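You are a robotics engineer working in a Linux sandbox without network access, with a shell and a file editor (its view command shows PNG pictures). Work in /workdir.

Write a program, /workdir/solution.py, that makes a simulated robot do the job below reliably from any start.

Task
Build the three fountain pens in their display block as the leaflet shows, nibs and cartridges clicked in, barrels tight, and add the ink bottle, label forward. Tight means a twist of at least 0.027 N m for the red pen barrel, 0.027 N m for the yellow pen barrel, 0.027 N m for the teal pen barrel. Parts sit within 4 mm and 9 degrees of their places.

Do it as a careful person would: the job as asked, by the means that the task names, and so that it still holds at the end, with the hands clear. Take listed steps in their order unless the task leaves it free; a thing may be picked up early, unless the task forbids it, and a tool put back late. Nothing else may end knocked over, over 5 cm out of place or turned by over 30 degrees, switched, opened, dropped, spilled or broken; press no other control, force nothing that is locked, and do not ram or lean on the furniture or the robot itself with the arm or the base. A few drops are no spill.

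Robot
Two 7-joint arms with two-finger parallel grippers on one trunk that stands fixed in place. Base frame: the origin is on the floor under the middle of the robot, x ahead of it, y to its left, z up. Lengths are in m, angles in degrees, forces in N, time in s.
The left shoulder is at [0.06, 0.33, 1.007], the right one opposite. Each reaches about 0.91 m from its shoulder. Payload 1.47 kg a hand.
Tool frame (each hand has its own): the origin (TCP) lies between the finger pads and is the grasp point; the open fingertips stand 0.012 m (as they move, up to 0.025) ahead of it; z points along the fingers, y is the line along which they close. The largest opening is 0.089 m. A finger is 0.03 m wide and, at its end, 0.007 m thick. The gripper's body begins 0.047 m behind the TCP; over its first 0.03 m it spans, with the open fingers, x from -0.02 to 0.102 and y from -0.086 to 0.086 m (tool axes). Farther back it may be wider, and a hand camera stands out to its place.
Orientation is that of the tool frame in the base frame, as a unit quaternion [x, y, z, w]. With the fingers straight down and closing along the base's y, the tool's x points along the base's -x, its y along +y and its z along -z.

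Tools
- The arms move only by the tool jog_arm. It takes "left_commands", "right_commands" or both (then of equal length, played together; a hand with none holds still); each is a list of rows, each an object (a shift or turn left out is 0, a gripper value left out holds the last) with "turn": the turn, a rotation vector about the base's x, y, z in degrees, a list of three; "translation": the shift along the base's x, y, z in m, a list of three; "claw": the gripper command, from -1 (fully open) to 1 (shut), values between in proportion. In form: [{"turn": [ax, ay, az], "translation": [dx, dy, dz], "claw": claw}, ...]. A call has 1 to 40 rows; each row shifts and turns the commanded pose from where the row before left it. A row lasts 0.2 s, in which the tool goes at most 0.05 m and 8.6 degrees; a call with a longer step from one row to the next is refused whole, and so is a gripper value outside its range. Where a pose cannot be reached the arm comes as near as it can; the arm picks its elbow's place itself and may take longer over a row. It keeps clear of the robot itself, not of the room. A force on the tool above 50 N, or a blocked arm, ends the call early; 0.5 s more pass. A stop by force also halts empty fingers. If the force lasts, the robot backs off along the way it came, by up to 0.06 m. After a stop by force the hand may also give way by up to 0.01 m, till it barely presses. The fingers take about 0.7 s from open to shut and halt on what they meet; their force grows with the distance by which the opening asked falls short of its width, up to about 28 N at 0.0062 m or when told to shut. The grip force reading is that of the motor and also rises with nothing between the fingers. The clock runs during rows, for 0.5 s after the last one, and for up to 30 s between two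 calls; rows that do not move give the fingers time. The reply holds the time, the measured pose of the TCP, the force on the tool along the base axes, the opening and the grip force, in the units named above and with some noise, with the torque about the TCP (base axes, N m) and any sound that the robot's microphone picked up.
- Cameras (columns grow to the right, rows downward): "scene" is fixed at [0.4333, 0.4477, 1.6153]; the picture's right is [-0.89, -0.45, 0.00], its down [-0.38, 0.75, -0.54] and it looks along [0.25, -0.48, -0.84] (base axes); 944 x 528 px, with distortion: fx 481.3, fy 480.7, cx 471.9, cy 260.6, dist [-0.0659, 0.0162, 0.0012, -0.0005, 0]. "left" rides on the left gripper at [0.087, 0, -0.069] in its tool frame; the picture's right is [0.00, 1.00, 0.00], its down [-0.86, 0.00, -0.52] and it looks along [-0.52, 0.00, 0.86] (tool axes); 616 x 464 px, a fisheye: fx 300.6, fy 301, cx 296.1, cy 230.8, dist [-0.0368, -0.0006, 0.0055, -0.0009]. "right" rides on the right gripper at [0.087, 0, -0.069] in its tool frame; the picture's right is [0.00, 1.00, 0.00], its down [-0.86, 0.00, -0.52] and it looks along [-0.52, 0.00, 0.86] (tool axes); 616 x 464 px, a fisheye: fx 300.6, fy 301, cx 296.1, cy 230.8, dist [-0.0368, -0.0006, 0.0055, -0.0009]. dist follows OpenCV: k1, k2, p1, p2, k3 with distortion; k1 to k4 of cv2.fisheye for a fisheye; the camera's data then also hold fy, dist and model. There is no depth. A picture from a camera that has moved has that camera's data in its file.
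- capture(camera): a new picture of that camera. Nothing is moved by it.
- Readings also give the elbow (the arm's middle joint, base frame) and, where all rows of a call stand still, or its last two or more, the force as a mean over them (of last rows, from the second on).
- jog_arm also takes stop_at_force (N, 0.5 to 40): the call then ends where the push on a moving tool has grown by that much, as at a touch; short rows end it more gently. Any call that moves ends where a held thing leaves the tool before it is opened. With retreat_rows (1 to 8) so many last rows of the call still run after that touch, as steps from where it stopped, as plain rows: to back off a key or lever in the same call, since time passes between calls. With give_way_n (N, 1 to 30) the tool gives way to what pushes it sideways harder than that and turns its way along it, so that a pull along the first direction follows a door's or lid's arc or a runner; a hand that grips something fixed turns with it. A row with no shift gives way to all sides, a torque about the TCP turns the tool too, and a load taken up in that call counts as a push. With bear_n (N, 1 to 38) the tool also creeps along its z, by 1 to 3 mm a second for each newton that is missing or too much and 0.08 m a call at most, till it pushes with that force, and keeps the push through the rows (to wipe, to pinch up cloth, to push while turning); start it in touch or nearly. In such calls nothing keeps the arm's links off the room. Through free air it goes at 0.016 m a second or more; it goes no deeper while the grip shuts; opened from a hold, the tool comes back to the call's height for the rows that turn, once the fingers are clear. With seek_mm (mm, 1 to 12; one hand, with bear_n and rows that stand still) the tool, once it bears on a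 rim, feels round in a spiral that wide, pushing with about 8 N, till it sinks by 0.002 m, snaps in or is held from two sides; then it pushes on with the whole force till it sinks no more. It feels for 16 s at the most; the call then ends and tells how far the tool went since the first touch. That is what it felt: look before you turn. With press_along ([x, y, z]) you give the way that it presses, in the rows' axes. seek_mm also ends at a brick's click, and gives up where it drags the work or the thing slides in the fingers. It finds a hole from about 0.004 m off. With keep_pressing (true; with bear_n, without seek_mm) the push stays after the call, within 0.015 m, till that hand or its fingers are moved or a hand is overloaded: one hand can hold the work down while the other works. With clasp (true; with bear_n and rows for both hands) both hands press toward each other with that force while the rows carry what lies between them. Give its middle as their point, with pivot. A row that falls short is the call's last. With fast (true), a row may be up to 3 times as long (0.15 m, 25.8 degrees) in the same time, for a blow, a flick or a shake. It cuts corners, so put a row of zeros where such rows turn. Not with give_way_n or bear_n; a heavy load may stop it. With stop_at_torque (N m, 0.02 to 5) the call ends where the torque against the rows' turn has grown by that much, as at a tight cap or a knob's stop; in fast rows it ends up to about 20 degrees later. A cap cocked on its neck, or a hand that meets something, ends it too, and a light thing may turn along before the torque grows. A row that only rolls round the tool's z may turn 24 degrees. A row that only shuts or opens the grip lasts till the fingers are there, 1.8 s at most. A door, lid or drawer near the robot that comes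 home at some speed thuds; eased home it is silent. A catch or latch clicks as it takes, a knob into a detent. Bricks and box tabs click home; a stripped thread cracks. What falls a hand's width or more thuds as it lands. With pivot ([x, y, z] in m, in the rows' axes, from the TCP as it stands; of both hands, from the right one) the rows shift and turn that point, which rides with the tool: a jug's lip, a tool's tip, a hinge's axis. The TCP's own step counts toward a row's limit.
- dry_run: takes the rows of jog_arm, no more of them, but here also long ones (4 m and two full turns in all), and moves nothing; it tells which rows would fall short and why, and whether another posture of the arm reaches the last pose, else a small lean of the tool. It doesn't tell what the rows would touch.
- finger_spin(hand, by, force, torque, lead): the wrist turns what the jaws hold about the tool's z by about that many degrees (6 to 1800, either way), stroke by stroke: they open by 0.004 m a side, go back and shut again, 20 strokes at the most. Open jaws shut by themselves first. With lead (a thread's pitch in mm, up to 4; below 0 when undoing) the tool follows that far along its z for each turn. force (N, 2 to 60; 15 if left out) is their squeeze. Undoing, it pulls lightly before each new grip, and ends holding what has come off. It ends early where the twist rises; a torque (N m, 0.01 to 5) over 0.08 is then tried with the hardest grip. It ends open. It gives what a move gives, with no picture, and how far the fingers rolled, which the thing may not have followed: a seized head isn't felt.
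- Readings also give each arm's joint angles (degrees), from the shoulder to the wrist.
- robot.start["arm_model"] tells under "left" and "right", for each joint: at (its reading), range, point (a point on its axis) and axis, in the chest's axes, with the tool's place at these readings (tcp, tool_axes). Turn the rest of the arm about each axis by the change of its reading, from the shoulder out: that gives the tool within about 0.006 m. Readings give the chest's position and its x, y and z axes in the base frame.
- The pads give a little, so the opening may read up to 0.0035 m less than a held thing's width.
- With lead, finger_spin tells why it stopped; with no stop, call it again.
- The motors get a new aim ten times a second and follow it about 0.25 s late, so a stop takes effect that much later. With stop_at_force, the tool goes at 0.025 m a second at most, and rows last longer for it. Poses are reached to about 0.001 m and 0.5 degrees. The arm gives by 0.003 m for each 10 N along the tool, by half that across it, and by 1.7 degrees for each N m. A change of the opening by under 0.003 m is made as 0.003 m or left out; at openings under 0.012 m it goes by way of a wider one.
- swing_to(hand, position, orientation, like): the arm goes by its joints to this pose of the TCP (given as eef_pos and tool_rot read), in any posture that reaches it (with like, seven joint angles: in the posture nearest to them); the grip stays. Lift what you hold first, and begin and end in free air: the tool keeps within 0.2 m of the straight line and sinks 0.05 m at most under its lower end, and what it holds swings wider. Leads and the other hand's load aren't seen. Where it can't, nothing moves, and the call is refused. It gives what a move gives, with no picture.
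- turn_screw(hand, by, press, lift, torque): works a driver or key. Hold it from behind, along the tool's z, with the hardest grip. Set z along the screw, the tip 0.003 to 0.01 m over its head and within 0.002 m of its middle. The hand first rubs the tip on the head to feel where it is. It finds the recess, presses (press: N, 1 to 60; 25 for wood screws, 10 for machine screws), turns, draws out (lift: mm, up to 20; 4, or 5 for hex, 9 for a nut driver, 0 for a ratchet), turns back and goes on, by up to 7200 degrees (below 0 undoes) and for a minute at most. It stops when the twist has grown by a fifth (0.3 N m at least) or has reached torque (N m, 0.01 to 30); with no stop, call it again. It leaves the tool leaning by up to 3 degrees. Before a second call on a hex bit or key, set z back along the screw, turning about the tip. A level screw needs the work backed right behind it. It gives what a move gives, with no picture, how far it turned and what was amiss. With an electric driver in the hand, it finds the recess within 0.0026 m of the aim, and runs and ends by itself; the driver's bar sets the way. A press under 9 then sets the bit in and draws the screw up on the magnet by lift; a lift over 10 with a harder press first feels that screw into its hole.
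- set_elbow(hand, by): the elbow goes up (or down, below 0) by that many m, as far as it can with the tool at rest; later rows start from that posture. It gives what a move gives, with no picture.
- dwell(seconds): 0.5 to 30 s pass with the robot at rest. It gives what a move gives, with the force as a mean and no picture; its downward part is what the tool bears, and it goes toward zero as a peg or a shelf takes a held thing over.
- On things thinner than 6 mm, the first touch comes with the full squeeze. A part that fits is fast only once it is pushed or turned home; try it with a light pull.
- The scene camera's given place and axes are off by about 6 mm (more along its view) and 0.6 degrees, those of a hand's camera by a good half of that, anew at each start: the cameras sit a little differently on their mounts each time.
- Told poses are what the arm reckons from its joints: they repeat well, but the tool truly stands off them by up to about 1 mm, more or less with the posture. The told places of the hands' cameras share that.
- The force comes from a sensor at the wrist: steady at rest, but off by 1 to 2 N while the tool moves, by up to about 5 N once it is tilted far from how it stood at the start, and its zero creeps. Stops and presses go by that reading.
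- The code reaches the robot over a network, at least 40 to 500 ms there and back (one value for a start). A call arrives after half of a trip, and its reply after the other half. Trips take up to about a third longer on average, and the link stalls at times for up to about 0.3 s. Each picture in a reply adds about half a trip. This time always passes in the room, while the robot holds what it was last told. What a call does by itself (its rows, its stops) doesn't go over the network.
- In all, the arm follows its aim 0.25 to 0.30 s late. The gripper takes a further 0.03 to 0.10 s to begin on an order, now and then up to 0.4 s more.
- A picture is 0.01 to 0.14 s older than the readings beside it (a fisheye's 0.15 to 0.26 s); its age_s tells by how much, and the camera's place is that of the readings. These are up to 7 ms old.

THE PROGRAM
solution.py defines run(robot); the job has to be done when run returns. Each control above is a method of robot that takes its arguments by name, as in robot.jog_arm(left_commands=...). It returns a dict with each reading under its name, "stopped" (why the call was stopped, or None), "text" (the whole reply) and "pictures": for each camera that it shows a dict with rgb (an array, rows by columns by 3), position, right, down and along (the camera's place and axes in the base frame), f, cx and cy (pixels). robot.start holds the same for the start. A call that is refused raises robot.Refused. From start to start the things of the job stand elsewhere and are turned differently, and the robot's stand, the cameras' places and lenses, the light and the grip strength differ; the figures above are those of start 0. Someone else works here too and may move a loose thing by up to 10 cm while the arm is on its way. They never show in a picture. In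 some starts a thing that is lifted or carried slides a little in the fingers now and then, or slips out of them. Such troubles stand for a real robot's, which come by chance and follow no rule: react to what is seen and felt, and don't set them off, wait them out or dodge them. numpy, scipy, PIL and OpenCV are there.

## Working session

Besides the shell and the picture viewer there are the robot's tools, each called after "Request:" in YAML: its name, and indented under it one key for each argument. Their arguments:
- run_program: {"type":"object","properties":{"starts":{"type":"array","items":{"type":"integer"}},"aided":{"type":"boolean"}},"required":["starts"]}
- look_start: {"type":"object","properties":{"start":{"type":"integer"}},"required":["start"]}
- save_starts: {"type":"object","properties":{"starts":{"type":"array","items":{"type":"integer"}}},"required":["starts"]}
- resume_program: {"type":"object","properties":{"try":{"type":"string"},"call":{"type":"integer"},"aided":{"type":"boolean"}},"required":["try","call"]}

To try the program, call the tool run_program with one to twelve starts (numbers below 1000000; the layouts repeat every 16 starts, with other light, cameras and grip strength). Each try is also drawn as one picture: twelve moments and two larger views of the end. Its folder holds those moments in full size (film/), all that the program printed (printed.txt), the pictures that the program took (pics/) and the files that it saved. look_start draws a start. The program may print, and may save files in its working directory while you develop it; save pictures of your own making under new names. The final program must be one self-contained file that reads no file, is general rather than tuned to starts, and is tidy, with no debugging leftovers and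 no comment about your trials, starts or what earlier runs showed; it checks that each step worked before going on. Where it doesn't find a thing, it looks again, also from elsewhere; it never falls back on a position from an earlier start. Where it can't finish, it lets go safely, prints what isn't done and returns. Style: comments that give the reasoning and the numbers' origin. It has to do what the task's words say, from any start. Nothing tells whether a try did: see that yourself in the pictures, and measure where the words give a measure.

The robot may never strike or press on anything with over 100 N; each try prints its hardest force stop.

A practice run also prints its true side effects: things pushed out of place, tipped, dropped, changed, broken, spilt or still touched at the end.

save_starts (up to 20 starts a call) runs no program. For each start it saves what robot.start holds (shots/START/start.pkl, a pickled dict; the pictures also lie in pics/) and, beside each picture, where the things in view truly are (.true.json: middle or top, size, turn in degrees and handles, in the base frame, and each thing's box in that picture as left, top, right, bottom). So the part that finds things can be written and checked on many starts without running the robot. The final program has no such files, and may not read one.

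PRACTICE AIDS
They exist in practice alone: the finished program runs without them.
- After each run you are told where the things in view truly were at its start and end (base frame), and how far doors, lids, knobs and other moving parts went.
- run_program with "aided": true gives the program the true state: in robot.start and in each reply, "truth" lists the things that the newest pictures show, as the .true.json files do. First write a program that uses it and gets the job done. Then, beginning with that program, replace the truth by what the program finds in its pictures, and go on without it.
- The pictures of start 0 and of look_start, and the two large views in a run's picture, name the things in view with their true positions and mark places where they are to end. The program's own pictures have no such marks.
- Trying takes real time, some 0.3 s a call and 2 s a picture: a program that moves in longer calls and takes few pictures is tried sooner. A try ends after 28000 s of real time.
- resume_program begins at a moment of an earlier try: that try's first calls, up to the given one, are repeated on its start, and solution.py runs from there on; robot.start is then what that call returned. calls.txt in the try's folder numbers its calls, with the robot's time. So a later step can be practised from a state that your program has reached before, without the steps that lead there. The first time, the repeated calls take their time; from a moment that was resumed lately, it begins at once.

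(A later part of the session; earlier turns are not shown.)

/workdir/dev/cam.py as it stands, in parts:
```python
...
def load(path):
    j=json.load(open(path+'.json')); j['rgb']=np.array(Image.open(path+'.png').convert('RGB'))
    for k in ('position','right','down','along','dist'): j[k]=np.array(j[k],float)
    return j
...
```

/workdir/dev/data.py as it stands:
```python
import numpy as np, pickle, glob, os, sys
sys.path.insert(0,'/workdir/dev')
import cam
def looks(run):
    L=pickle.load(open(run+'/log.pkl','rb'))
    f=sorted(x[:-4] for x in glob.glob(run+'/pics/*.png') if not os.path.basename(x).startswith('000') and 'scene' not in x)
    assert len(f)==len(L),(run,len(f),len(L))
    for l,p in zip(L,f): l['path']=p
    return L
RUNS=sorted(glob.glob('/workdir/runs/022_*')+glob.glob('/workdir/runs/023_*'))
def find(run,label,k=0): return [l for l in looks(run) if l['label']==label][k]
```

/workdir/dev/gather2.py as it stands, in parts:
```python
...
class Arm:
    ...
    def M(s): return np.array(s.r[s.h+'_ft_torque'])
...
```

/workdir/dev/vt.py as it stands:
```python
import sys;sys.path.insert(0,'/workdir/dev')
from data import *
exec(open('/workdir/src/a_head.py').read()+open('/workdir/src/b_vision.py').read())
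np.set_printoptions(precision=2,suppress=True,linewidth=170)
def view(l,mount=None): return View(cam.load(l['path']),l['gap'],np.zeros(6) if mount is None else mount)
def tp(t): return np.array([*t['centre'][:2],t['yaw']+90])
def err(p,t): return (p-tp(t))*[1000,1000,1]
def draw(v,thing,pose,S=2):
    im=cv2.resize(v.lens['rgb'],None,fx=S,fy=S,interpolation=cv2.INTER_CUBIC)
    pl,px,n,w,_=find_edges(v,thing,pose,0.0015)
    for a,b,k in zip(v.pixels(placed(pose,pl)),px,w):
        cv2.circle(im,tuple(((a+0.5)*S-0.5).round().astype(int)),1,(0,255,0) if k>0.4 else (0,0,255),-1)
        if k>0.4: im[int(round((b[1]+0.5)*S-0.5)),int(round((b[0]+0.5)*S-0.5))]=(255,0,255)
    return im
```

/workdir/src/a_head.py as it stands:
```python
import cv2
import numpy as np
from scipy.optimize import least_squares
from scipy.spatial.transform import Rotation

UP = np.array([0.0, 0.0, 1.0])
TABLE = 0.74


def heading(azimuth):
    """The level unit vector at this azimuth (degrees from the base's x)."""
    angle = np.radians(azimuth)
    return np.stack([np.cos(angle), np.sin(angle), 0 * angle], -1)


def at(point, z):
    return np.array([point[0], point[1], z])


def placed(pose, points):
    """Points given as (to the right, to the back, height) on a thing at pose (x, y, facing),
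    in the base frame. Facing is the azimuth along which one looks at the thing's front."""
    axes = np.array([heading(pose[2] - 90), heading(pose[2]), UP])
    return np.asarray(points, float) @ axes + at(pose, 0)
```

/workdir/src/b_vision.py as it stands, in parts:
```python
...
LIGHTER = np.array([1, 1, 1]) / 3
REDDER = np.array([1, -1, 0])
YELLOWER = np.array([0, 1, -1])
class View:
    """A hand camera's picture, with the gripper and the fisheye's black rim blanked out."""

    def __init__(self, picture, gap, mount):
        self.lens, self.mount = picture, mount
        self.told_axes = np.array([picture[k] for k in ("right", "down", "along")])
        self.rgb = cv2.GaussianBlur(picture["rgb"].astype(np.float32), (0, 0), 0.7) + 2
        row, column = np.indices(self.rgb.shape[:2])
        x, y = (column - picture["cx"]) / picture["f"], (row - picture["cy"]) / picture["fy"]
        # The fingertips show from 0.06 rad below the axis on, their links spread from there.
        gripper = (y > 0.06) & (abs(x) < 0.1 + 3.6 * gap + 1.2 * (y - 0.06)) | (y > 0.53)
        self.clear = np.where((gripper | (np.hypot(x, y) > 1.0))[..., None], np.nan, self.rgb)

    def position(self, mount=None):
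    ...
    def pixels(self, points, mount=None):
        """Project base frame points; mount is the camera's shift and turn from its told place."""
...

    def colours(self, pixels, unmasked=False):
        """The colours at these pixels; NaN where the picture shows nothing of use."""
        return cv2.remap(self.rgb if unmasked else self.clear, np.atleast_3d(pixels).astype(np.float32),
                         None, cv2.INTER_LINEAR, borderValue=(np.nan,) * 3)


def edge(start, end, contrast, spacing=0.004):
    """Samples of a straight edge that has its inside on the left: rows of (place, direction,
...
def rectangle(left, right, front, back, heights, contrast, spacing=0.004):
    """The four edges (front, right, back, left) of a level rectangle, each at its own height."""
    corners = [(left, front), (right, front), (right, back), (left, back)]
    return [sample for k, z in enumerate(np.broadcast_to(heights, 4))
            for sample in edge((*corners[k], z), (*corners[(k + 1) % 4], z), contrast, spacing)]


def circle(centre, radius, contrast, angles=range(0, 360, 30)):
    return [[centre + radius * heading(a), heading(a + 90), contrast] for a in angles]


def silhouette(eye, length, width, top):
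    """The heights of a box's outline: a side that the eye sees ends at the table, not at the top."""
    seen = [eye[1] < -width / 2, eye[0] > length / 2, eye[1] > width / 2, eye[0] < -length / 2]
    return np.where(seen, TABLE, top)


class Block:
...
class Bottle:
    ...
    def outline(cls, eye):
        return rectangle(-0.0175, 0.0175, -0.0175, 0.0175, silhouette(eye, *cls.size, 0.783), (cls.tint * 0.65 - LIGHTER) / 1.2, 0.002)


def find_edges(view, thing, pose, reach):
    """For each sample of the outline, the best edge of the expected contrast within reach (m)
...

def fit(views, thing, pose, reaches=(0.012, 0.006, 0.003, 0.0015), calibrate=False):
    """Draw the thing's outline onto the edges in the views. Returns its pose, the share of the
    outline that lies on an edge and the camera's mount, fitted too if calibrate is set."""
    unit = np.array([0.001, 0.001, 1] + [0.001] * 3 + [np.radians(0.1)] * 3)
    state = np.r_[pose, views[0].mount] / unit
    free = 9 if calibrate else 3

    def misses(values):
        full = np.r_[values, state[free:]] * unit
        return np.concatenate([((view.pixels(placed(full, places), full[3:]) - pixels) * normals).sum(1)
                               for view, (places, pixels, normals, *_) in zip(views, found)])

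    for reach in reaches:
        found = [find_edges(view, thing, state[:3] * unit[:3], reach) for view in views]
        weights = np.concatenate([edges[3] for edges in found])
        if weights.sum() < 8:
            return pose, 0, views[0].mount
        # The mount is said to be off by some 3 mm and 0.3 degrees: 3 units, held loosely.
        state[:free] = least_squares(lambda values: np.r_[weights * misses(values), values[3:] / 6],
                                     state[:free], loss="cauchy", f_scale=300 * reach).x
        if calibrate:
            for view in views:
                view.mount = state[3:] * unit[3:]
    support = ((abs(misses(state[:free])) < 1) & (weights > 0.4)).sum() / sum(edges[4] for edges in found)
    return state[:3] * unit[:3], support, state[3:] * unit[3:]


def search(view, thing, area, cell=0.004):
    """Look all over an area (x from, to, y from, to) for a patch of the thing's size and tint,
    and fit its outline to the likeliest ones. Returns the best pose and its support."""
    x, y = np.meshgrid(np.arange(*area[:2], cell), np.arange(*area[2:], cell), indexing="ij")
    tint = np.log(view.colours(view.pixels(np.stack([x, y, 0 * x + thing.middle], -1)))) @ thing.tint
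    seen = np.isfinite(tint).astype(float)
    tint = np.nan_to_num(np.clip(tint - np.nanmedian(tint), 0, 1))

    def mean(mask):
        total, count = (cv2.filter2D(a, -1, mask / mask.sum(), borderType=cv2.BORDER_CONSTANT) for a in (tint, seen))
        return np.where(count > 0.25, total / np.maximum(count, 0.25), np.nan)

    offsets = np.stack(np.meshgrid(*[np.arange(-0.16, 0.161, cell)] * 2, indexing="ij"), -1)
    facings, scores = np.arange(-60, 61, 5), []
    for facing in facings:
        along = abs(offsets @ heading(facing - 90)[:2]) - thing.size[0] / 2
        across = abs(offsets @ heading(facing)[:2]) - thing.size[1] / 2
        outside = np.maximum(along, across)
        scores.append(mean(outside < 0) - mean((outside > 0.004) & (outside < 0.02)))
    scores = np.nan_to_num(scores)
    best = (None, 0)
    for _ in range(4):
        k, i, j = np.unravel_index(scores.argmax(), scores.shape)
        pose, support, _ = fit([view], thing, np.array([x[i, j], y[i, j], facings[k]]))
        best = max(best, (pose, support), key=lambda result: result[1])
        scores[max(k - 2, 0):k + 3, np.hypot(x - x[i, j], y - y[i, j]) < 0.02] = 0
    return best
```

View /workdir/pics/m1.png

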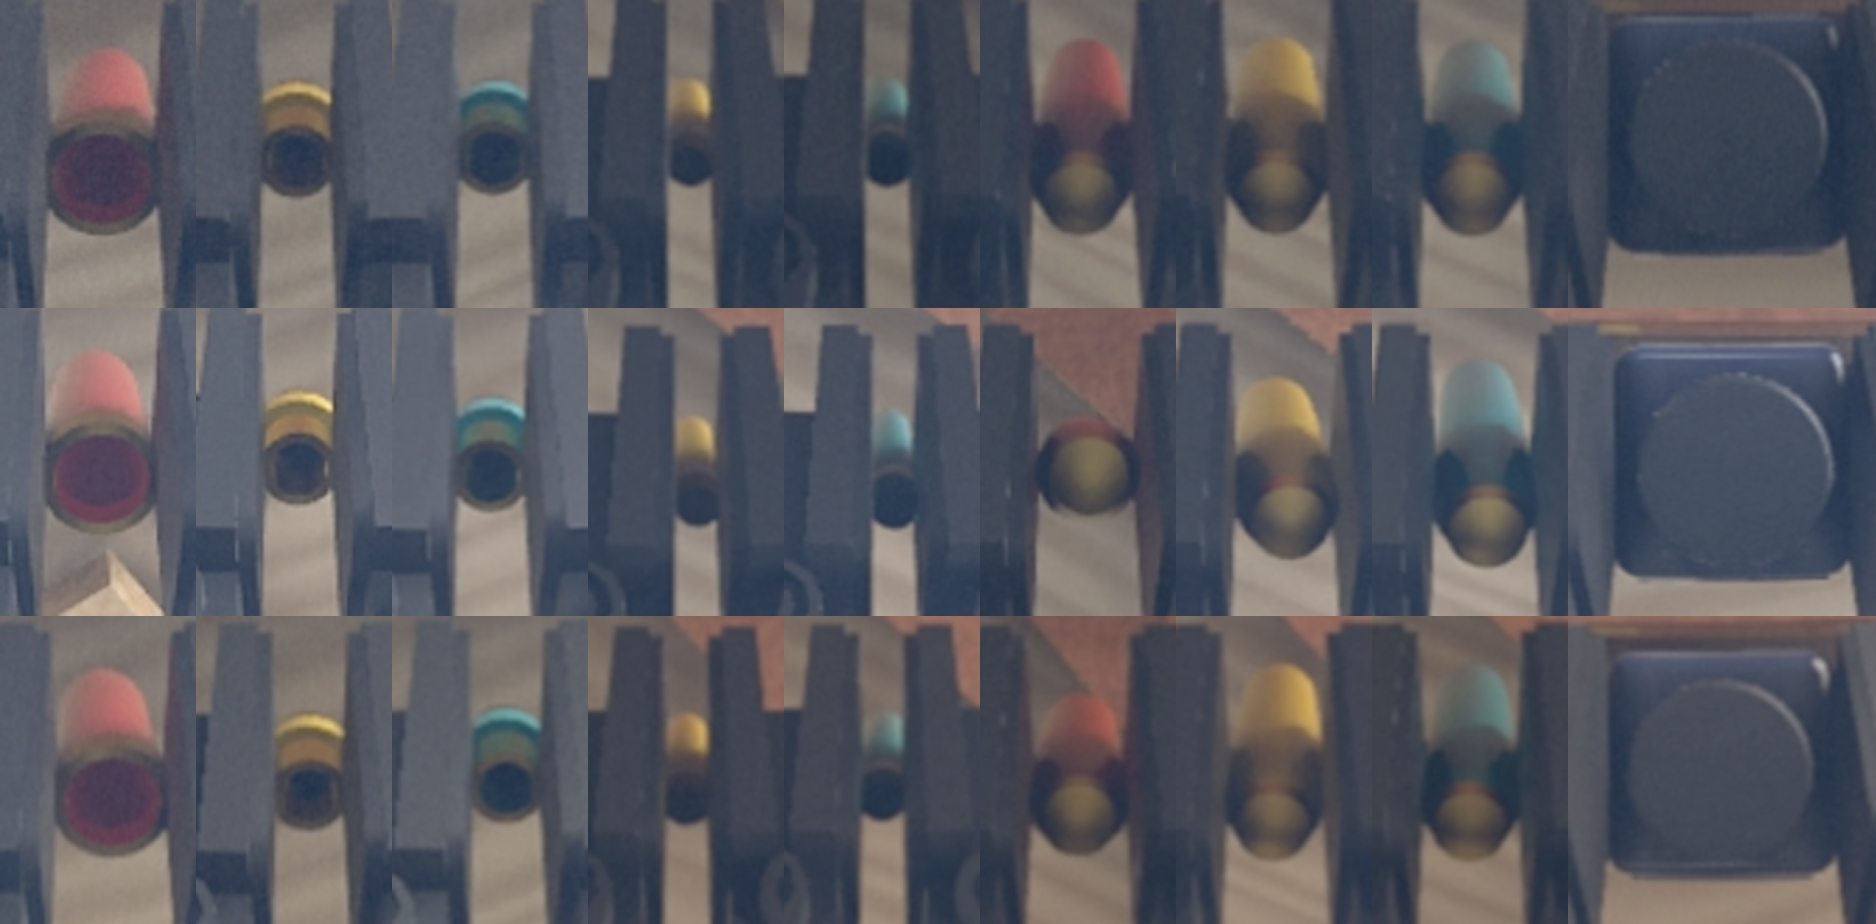

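```bash
cd /workdir; python - <<'E'
s=open('src/b_vision.py').read()
s=s.replace("""        return rectangle(-0.0175, 0.0175, -0.0175, 0.0175, silhouette(eye, *cls.size, 0.783), (cls.tint * 0.65 - LIGHTER) / 1.2, 0.002)
""","""        return rectangle(-0.0172, 0.0172, -0.0172, 0.0172, 0.782, (cls.tint * 0.65 - LIGHTER) / 1.2, 0.002)


class Arc:
    \"\"\"A stretch of a round part's rim, to find the part's axis by.\"\"\"

    def __init__(self, z, radius, contrast, angles):
        self.samples = circle(z * UP, radius, contrast, angles)

    def outline(self, eye):
        return self.samples
""")
s=s.replace("""    def __init__(self, picture, gap, mount):""","""    def __init__(self, picture, gap, mount, masked=True):""")
s=s.replace("""        self.clear = np.where((gripper | (np.hypot(x, y) > 1.0))[..., None], np.nan, self.rgb)
""","""        self.rgb[masked & gripper | (np.hypot(x, y) > 1.0)] = np.nan
""")
s=s.replace("def colours(self, pixels, unmasked=False):","def colours(self, pixels):").replace("self.rgb if unmasked else self.clear","self.rgb")
s=s.replace("""        state[:free] = least_squares(lambda values: np.r_[weights * misses(values), values[3:] / 6],""","""        state[:free] = least_squares(lambda values: np.r_[weights * misses(values), values[3:] / 6, (values[2] - pose[2]) / 50],""")
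s=s.replace("if weights.sum() < 8:","if weights.sum() < 4:")
open('src/b_vision.py','w').write(s)
E
cd dev; cat > t4.py <<'E'
from vt import *
import re
TINT={'red':REDDER/0.6,'teal':-REDDER/0.5,'yellow':YELLOWER/0.5}
allb=[];allh=[];allr={'left':[],'right':[]}
for r in RUNS:
    L=looks(r);M={};o=[]
    txt=open(r+'/printed.txt').read()
    for h in ('left','right'):
        ls=[l for l in L if l['label']=='calib' and l['hand']==h];t=ls[0]['truth']['pen display block']
        p,s,m=fit([view(l) for l in ls],Block,tp(t)+[0.003,-0.003,1],calibrate=True);M[h]=m
        E=[];S=[]
        for l in L:
            if l['hand']==h and l['label'].startswith(('place','screw ')):
                q,s2,_=fit([view(l,m)],Block,p,(0.004,0.002,0.0015));E.append(err(q,t));S.append(s2)
        R=[]
        for l in L:
            if l['hand']==h and l['label'].startswith('pick') and 'bottle' not in l['label']:
                tr=L[-1]['truth']['rackL' if h=='left' else 'rackR']
                q,s2,_=fit([view(l,m)],SteppedRack if h=='left' else FlatRack,tp(tr),(0.004,0.002,0.0015));R.append([*err(q,tr),s2])
        allr[h]+=R;R=np.array(R)
        o.append(f"{h[0]} {err(p,t).round(1)} {s:.2f} m {(m[:3]*1000).round(1)} sd {np.std(E,0).round(1)} {min(S):.2f} rack {R.mean(0)[:3].round(1)} {R.std(0)[:2].round(1)} {R[:,3].min():.2f}")
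    print(r[-7:],o[0],'\n       ',o[1])
    pickle.dump(M,open(r+'/mount.pkl','wb'))
for h in allr: print(np.mean(allr[h],0),np.std(allr[h],0))
E
python t4.py | sed 's/  */ /g'
```

```text
start14 l [-1.2 0.1 -0.6] 0.76 m [1.1 0.7 1.5] sd [0.4 0.5 0. ] 0.79 rack [-1. -0.4 -0.4] [0.8 0.7] 0.56 
 r [-0.1 0.5 -0.9] 0.61 m [-2.4 2. 2.1] sd [0.8 0.6 0.1] 0.23 rack [ 0.6 0.5 -0.1] [0.3 0.4] 0.50
_start2 l [0.7 1.1 2.7] 0.73 m [-2.4 -2.7 2.3] sd [1.8 1.1 0.1] 0.72 rack [-0.4 1.3 2.6] [1.7 1.2] 0.40 
 r [ 1.5 -0.5 -0.1] 0.74 m [-0.6 -0.1 -1.5] sd [0.4 0.6 0. ] 0.74 rack [ 1.3 1.2 -0.5] [0.6 0.6] 0.43
_start3 l [-0.7 -2.9 -1.9] 0.73 m [-0.5 -0.9 -3.6] sd [1.2 0.4 0.1] 0.74 rack [-0.1 -2.8 -1.8] [1.5 1. ] 0.34 
 r [-1.2 -0.4 -0.8] 0.76 m [-1.5 0.4 4.8] sd [0.4 0.4 0. ] 0.70 rack [-1.5 -0.3 -0.2] [0.3 0.4] 0.58
_start6 l [ 0.6 -1.6 0.2] 0.59 m [ 4. -11. -4.2] sd [1.6 0.9 0.1] 0.51 rack [ 2.2 -0.3 0.2] [0.3 0.7] 0.47 
 r [ 0.4 -1.8 -0.3] 0.62 m [-0.2 3.3 -4.9] sd [0.3 0.4 0.1] 0.39 rack [-0.1 -1.5 -0.3] [0.3 0.5] 0.57
start10 l [-0.4 0.2 0.8] 0.78 m [2.8 4.5 4.2] sd [0.4 0.2 0. ] 0.66 rack [-1.2 -0.1 0.7] [0.7 0.3] 0.37 
 r [0.5 0.3 1. ] 0.70 m [0.6 5. 0.3] sd [0.7 0.5 0.1] 0.44 rack [ 0. -0.8 0.4] [0.5 0.2] 0.60
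start11 l [-0.7 -0.7 0.3] 0.77 m [-1.8 2.3 4.8] sd [0.3 0.3 0. ] 0.66 rack [-0.3 -1.4 0.3] [0.6 0.3] 0.38 
 r [ 0.9 -0.1 0.3] 0.69 m [-4.5 3.3 -1.5] sd [0.2 0.4 0.1] 0.46 rack [ 0.9 -0.5 0.5] [0.2 0.4] 0.45
start13 l [-1.2 2.3 -1.2] 0.63 m [10.7 7. 0.3] sd [2.2 2. 0.2] 0.48 rack [-1.2 0. -1. ] [1.6 1.6] 0.37 
 r [ 2.7 -2.2 0.6] 0.68 m [ 4.6 -0.6 -2.6] sd [0.8 0.8 0.2] 0.47 rack [ 2.7 -0.2 1.1] [0.9 0.9] 0.62
start15 l [ 0.6 -2.5 0.4] 0.73 m [-3.2 -1.2 -2.4] sd [0.7 1.1 0.1] 0.64 rack [ 0.2 -2.9 -0.4] [0.6 0.6] 0.41 
 r [ 0. -0.2 1.3] 0.76 m [ 0.5 -1.7 -8.5] sd [0.6 0.9 0. ] 0.56 rack [0.1 0.8 0.5] [0.8 0.8] 0.56
start16 l [-0.9 -1.8 0.2] 0.76 m [ 3.2 -0.5 -5.2] sd [0.3 0.1 0.1] 0.66 rack [-0.2 -2.1 0. ] [0.6 0.3] 0.42 
 r [ 0.1 -1. -0.3] 0.69 m [-2.1 4.2 4.3] sd [0.5 0.4 0.1] 0.47 rack [-0.1 -1.7 -0.4] [0.4 0.5] 0.52
start21 l [1.6 1.4 1.6] 0.79 m [-2.5 2.1 3.5] sd [1.4 2.2 0.2] 0.67 rack [-0. 1.3 1.6] [2. 1.1] 0.37 
 r [0.7 0.5 0.2] 0.65 m [-3.5 0.1 -0.3] sd [0.8 0.5 0.1] 0.42 rack [-0.8 0.4 0.8] [0.5 1.1] 0.49
start22 l [ 0.7 -1.6 0.3] 0.70 m [0.5 2.1 5.2] sd [0.9 0.8 0.1] 0.64 rack [ 0.9 -1. 0.4] [1. 0.5] 0.48 
 r [-0.6 0.6 1.7] 0.62 m [-0.4 -0.5 -6.2] sd [1.4 1.1 0.4] 0.38 rack [-0.7 1.4 1.6] [1.5 1.6] 0.55
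start28 l [-1.1 2. 1.9] 0.73 m [-2.3 -1.9 -4.3] sd [1.5 1. 0. ] 0.65 rack [-0.7 0.6 2. ] [1.4 1.4] 0.38 
 r [-0.5 0.6 0.2] 0.75 m [-3.1 -1.8 1.9] sd [0.5 0.3 0.1] 0.52 rack [-0.5 1.4 0. ] [0.7 0.9] 0.58
_start4 l [ 1.8 -0.3 0.6] 0.74 m [-3.6 -4. -7.3] sd [0.9 0.9 0. ] 0.66 rack [2.5 0.8 1.3] [0.9 0.8] 0.42 
 r [-0.9 -1.1 3.3] 0.63 m [-0.8 0. 4.1] sd [3.2 1.5 0.4] 0.26 rack [-0.9 1.6 3.7] [3. 2.3] 0.58
_start7 l [-0.3 -0.1 0.3] 0.64 m [-5.6 3.6 2.9] sd [1. 0.8 0.1] 0.64 rack [-0.1 1.5 0.5] [1. 0.7] 0.40 
 r [ 2. -4.9 -4.7] 0.57 m [-2.1 1.9 -0.4] sd [2.5 1.7 0.6] 0.15 rack [ 1.5 -5.4 -4.3] [3.1 2.3] 0.44
_start8 l [-2.1 -0.5 -0.7] 0.71 m [0.4 1.6 7.6] sd [1.7 1.4 0.1] 0.63 rack [-2. -1.4 -1.2] [1.2 1.2] 0.36 
 r [ 0.6 -1.2 1.3] 0.75 m [ 0. 0.2 -0.5] sd [0.7 0.8 0.1] 0.51 rack [ 0.2 -0.9 0.5] [0.7 0.7] 0.58
_start9 l [-0.3 1.8 0.5] 0.75 m [ 1.7 -0.8 -3.8] sd [0.4 0.2 0. ] 0.67 rack [-0.5 1.8 0.5] [0.5 0.3] 0.43 
 r [ 1.9 -1.2 -0.6] 0.72 m [ 1. 0.3 -1.8] sd [0.9 0.7 0. ] 0.53 rack [ 1.5 -1.4 -0.9] [0.7 0.5] 0.62
[-0.11 -0.32 0.34 0.55] [1.59 1.7 1.14 0.13]
[ 0.26 -0.33 0.15 0.72] [1.65 2.01 1.55 0.13]
```

```bash
cd /workdir; python - <<'E'
s=open('src/b_vision.py').read()
old=s[s.index("def fit("):s.index("def search(")]
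new='''def fit(views, thing, pose, reaches=(0.012, 0.006, 0.003, 0.0015), calibrate=False):
    """Draw the thing's outline onto the edges in the views; with calibrate, correct their
    camera's mount as well. Returns the pose and the share of the outline that lies on an edge."""
    unit = np.array([0.001, 0.001, 1] + [0.001] * 3 + [np.radians(0.1)] * 3)
    state = np.r_[pose, views[0].mount] / unit
    # Pull toward the first guess, in pixels per unit. The mount is off by some 2 mm and 0.2
    # degrees an axis; the pose is only kept from running along what a picture leaves open.
    guess, pull = np.r_[state[:3], np.zeros(6)], np.array([0.02] * 3 + [PULL] * 6)
    free = 9 if calibrate else 3

    def misses(values):
        values = values * unit
        return np.concatenate([((view.pixels(placed(values, places), values[3:]) - pixels) * normals).sum(1)
                               for view, (places, pixels, normals, *_) in zip(views, found)])

    for reach in reaches:
        found = [find_edges(view, thing, state[:3] * unit[:3], reach) for view in views]
        strength = np.concatenate([edges[3] for edges in found])
        if strength.sum() < 4:
            return pose, 0
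        for outlier in (1000, 500, 300, 300):  # Gauss-Newton steps, ever harder on stray edges
            miss = misses(state)
            weight = strength / np.hypot(1, miss / (outlier * reach))
            slopes = np.array([misses(state + 0.1 * step) - miss for step in np.eye(9)[:free]]).T / 0.1
            state[:free] -= np.linalg.lstsq(np.r_[weight[:, None] * slopes, np.diag(pull[:free])],
                                            np.r_[weight * miss, (pull * (state - guess))[:free]], rcond=None)[0]
        views[0].mount[:] = state[3:] * unit[3:]
    return state[:3] * unit[:3], ((abs(misses(state)) < 1) & (strength > 0.4)).sum() / sum(edges[4] for edges in found)


'''
s=s.replace(old,new).replace("pose, support, _ = fit","pose, support = fit")
open('src/b_vision.py','w').write(s)
s=open('src/a_head.py').read().replace("from scipy.optimize import least_squares\n","")
open('src/a_head.py','w').write(s)
E
cd dev; cat > t4.py <<'E'
import vt
from vt import *
import re,copy
def V(l,m):
    v=copy.copy(l['v']);v.mount=m;return v
res={}
for r in RUNS:
    L=looks(r);M={};o=[]
    for h in ('left','right'):
        Lh=[l for l in L if l['hand']==h and l['label'].startswith(('calib','place','screw ','pick','park')) and 'bottle' not in l['label']]
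        for l in Lh: l['v']=view(l)
        ls=[l for l in Lh if l['label']=='calib'];t=ls[0]['truth']['pen display block']
        for name,pull,use in (('3',0.5,ls),('3',1.5,ls),('3',4,ls),('3+park',1.5,ls+Lh[:1]),('all',1.5,[l for l in Lh if not l['label'].startswith('pick')])):
            vt.PULL=pull;m=np.zeros(6)
            p,s=fit([V(l,m) for l in use],Block,tp(t)+[0.003,-0.003,1],calibrate=True)
            E=[err(fit([V(l,m)],Block,p,(0.004,0.002,0.0015))[0],t) for l in Lh if l['label'].startswith(('place','screw '))]
            res.setdefault((name,pull),[]).append([*np.mean(E,0),*np.std(E,0),s,*m[:3]*1000,*np.degrees(m[3:])])
for k,v in res.items(): v=np.array(v);print(k,'rms',np.sqrt((v**2).mean(0)),'mean',v.mean(0))
E
python t4.py | sed 's/  */ /g'
```

```text
('3', 0.5) rms [1.16 1.24 0.49 0.57 0.66 0.07 0.69 2.19 2.21 3.97 0.17 0.23 0.3 ] mean [ 0.29 -0.11 0.2 0.5 0.57 0.06 0.68 -0.03 0.45 -0.34 0.03 -0.09 0.07]
('3', 1.5) rms [1.15 1.18 0.37 0.52 0.65 0.06 0.66 1.85 1.88 3.19 0.09 0.09 0.04] mean [ 0.2 -0.11 0.13 0.46 0.57 0.06 0.65 0.27 0.49 -0.27 0.02 -0.02 0.01]
('3', 4) rms [2.4 2.59 0.35 0.66 1.14 0.11 0.49 0.87 0.62 0.6 0.03 0.04 0. ] mean [ 0.58 0.1 0.13 0.58 1. 0.09 0.47 0.19 0.1 -0.04 0. -0.01 0. ]
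('3+park', 1.5) rms [1.18 1.17 0.34 0.49 0.62 0.06 0.71 1.94 1.89 3.31 0.11 0.13 0.16] mean [ 0.26 -0.04 0.08 0.43 0.53 0.06 0.71 0.27 0.35 -0.2 0.04 -0.02 -0.04]
('all', 1.5) rms [0.96 1.11 0.34 0.45 0.58 0.06 0.72 1.89 1.89 3.66 0.16 0.15 0.17] mean [ 0.23 -0.03 0.1 0.39 0.49 0.05 0.71 0.24 0.32 -0.15 0.06 -0.02 -0.02]
```

```bash
cd /workdir; sed -i 's/\[PULL\] \* 6/[1.0] * 6/' src/b_vision.py; cd dev; cat > t5.py <<'E'
from vt import *
import re
TINT={'red':REDDER/0.6,'teal':-REDDER/0.5,'yellow':YELLOWER/0.5}
out=[]
for r in RUNS:
    L=looks(r);M={}
    txt=open(r+'/printed.txt').read()
    for h in ('left','right'):
        ls=[l for l in L if l['label']=='calib' and l['hand']==h];t=ls[0]['truth']['pen display block']
        m=M[h]=np.zeros(6);p,s=fit([view(l,m) for l in ls],Block,tp(t)+[0.003,-0.003,1],calibrate=True)
    pickle.dump(M,open(r+'/mount.pkl','wb'))
    for c in TINT:
        n=c+' pen barrel';l=find(r,'place '+n);m=M['right']
        seg=txt.split('===== '+n)[1].split('NOTE end')[0]
        if 'PECK FAILED' in seg or (r.endswith('022_start6') and c=='yellow'): continue
        fl=[x for x in seg.split('\n') if x.startswith('feel')][-1];P=np.array(fl.split('p [')[1].split(']')[0].split(),float)
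        q,s=fit([view(l,m)],Block,p,(0.004,0.002,0.0015));S=placed(q,[Block.sockets[c],0,0])
        R=Rotation.from_quat(l['R']);z=R.apply([0,0,1]);az=np.degrees(np.arctan2(z[1],z[0]));t=np.degrees(np.arccos(-z[2]))
        v=View(cam.load(l['path']),l['gap'],m,False)
        f,s2=fit([v],Arc(l['p'][2]-0.048,0.008,TINT[c],range(15,166,10)),np.array([*l['p'][:2],az]),(0.004,0.002,0.0015))
        A=np.array([heading(az)[:2],heading(az+90)[:2]])*1000
        out.append([t,*A@(f[:2]-l['p'][:2]),s2,*A@(P[:2]-S[:2]),*A@(P[:2]-S[:2]+f[:2]-l['p'][:2]),s])
out=np.array(out);print(out[out[:,0].argsort()].round(1)[-14:]);ok=out[:,0]<40
print(out[ok].mean(0),out[ok].std(0),out[ok].min(0),out[ok].max(0),sep='\n')
E
python t5.py
```

```text
[[30.1  0.5 -0.2  1.  -0.4 -0.4  0.1 -0.6  1. ]
 [30.2  0.8 -0.7  0.6 -2.1  0.3 -1.3 -0.4  1. ]
 [30.2  0.8 -0.5  0.6 -1.2  0.3 -0.4 -0.2  0.8]
 [30.2 -1.3  0.3  1.   0.2 -1.4 -1.  -1.1  1. ]
 [30.2  0.9 -1.   1.  -2.4  1.7 -1.4  0.7  0.9]
 [30.3 -0.6  0.2  1.  -0.8 -1.4 -1.4 -1.2  1. ]
 [30.4 -1.8  0.6  1.   1.1 -0.6 -0.7 -0.   1. ]
 [32.1 -0.1  0.1  0.9  0.  -0.4 -0.1 -0.3  0.6]
 [34.4 -0.2  0.4  1.  -1.2 -0.1 -1.4  0.3  0.7]
 [38.  -0.9 -1.8  0.8  0.1  1.4 -0.8 -0.5  0.4]
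 [38.2 -0.6 -0.5  1.  -0.1  0.8 -0.7  0.4  0.6]
 [39.1 -0.1 -1.2  0.9  0.   1.3 -0.1  0.1  0.5]
 [44.9 -0.  -0.8  0.6 -1.5 -0.1 -1.5 -0.9  0.4]
 [46.   0.   0.   0.   0.1 -1.1  0.1 -1.1  0.2]]
[30.68  0.13 -0.5   0.88 -0.69  0.46 -0.55 -0.04  0.83]
[2.23 0.88 0.8  0.18 1.16 1.17 0.63 0.88 0.15]
[29.67 -1.81 -2.07  0.44 -3.59 -1.44 -2.05 -1.79  0.39]
[39.11  2.53  0.89  1.    1.36  3.77  0.97  2.5   0.98]
```

```bash
cd /workdir; grep -h "NOTE cap stop" runs/023*/printed.txt | awk '{print $4}' | sort | paste -sd' '; grep -h "NOTE click" runs/023*/printed.txt | awk '{print $3,$4,$5}' | sort -k2,2 -k3,3n | paste -sd';' | sed 's/True //g'; grep -A24 "===== teal pen cap" runs/023_start7/printed.txt | tail -15 | sed -E 's/  +/ /g; s/ er \[[^]]*\]//; s/ q \[[^]]*\]//' | cut -c1-130; grep -h "^feel" runs/023*/printed.txt | grep STOP | grep " g 0.0[236]" | wc -l; grep -h -B1 -A1 "^push" runs/023_start9/printed.txt | sed -n '1,6p;19,26p' | sed -E 's/  +/ /g; s/ er \[[^]]*\]//; s/ q \[[^]]*\]//;s/ M \[[^]]*\]//' | cut -c1-130
```

```text
0.7551 0.7554 0.7557 0.7568 0.7569 0.7572 0.7572 0.7573 0.7575 0.7575 0.7575 0.7576 0.7576 0.7577 0.7577 0.7577 0.7577 0.7579 0.7579 0.7579 0.7579 0.7579 0.7581 0.7581 0.7583 0.7585 0.7585 0.7663 0.7667 0.7672 0.7676 0.7678
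2 13.3;2 13.4;2 13.5;2 13.6;2 13.6;2 13.6;2 14.2;2 14.2;2 14.3;2 14.4;2 14.4;2 14.5;2 14.5;2 14.6;2 14.7;2 15.0;2 15.0;2 15.1;2 15.6;2 15.8;2 16.0;2 16.2;2 16.2;2 16.5;2 16.9;2 17.2;2 17.3;2 17.5;2 19.3;3 8.6;3 9.1;3 9.6;3 9.8;3 10.1;3 10.3;3 10.4;3 10.5;3 10.7;3 10.9;3 11.1;3 11.1;3 11.1;3 11.2;3 11.2;3 11.2;3 11.3;3 11.4;3 11.4;3 11.5;3 11.5;3 11.6;3 11.7;3 11.8;3 11.8;3 11.9;3 12.2;3 12.3;3 12.4;3 12.6;3 13.2;3 14.5;3 16.1;3 17.6;3 17.6;3 17.8;3 18.0;3 18.1;3 18.3;4 13.9;4 14.0;4 16.8;4 17.5
NOTE held 0.0163 0.0163 relaz -16 slide 0.6 tilt 0 off [-0.2 0.6] yaw 0.0
go l 32.7 p [ 0.771 -0.0443 0.8264] e [ 0.1 -0.4 0.4] F [ 0.3 -0.5 0. ] M [0.08 0.02 0.03] g 0.0163 25.5 
feel l 35.1 p [ 0.7709 -0.0445 0.8043] e [-0. -0.5 6.5] F [-0.3 -0.2 0.7] M [0.04 0. 0.03] g 0.0163 24.6 STOP 
NOTE cap stop 0.7585
press l 36.1 p [ 0.7712 -0.0445 0.8043] e [ 0.3 -0. 3.5] F [-1.4 0.6 3.6] M [0.05 0.08 0.02] g 0.0163 25.3 
twist l 37.1 p [ 0.7712 -0.0445 0.8043] e [ 0.3 -0. 3.5] F [-1.4 0.5 3.5] M [0.07 0.06 0.04] g 0.0163 24.9 
twist l 38.2 p [ 0.7713 -0.044 0.8042] e [0.4 0.5 3.4] F [-1.2 1.3 3.6] M [0.1 0.02 0. ] g 0.0163 25.4 
twist l 39.2 p [ 0.7712 -0.0443 0.8042] e [0.3 0.2 3.4] F [-1. 0.9 3.8] M [0.09 0.09 0.02] g 0.0163 24.4 
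twist l 40.4 p [ 0.7717 -0.0432 0.804 ] e [0.7 1.3 3.2] F [-1.1 1.6 3.5] M [ 0.1 0.13 -0.03] g 0.0163 24.7 
twist l 41.4 p [ 0.7719 -0.0429 0.8041] e [0.9 1.6 3.3] F [-0.4 1.7 3.9] M [ 0.06 0.01 -0.22] g 0.0163 24.6 
twist l 42.5 p [ 0.7723 -0.0432 0.8041] e [1.3 1.4 3.3] F [0.6 1.8 3.7] M [ 0.13 0.05 -0.27] g 0.0166 24.2 
twist l 43.5 p [ 0.7724 -0.043 0.804 ] e [1.5 1.6 3.3] F [2.2 0.6 2.8] M [ 0.04 -0.15 -0.18] g 0.0166 25.4 
twist l 44.5 p [ 0.7723 -0.0426 0.804 ] e [1.3 1.9 3.3] F [1.5 1.1 3.1] M [ 0.1 -0.05 -0.19] g 0.0166 24.7 
twist l 46.3 p [ 0.7712 -0.0451 0.8012] e [ 0.3 -0.6 0.4] F [ 1.8 -2. -1. ] M [-0.02 -0.14 0.21] g 0.0163 24.9 
NOTE dropped at -8
29
NOTE pecks 0
push l 116.0 p [ 0.7312 -0.0263 0.8201] e [ 1.3 -0.5 4.6] F [ 0.2 -0.1 4.4] g 0.0108 27.4 
push l 117.5 p [ 0.7317 -0.0267 0.8198] e [ 2.7 -1.2 10.4] F [-0.1 0.3 8.9] g 0.0108 28.5 
push l 118.9 p [ 0.7309 -0.0263 0.8188] e [ 3.1 -1.5 15.4] F [-0.1 0.5 13.4] g 0.0108 27.7 ['heard: snap']
NOTE click True 2 13.4
--
NOTE pecks 2
push r 211.4 p [0.7027 0.0901 0.8512] e [0.8 0.3 4.3] F [-0.4 -0.4 5.2] g 0.0072 27.5 
push r 212.8 p [0.7016 0.0896 0.8458] e [0.7 0.4 4.9] F [-0.1 -0.4 6.5] g 0.0072 28.2 
push r 214.2 p [0.7025 0.0905 0.8442] e [1.8 1.5 9.4] F [-0.6 -0.7 10.4] g 0.0072 28.4 
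push r 215.7 p [0.7011 0.0894 0.8392] e [ 1.4 1.2 10.4] F [ 0. -0.6 10.9] g 0.0072 28.3 ['heard: snap']
NOTE click True 3 10.9
--
NOTE pecks 0
```

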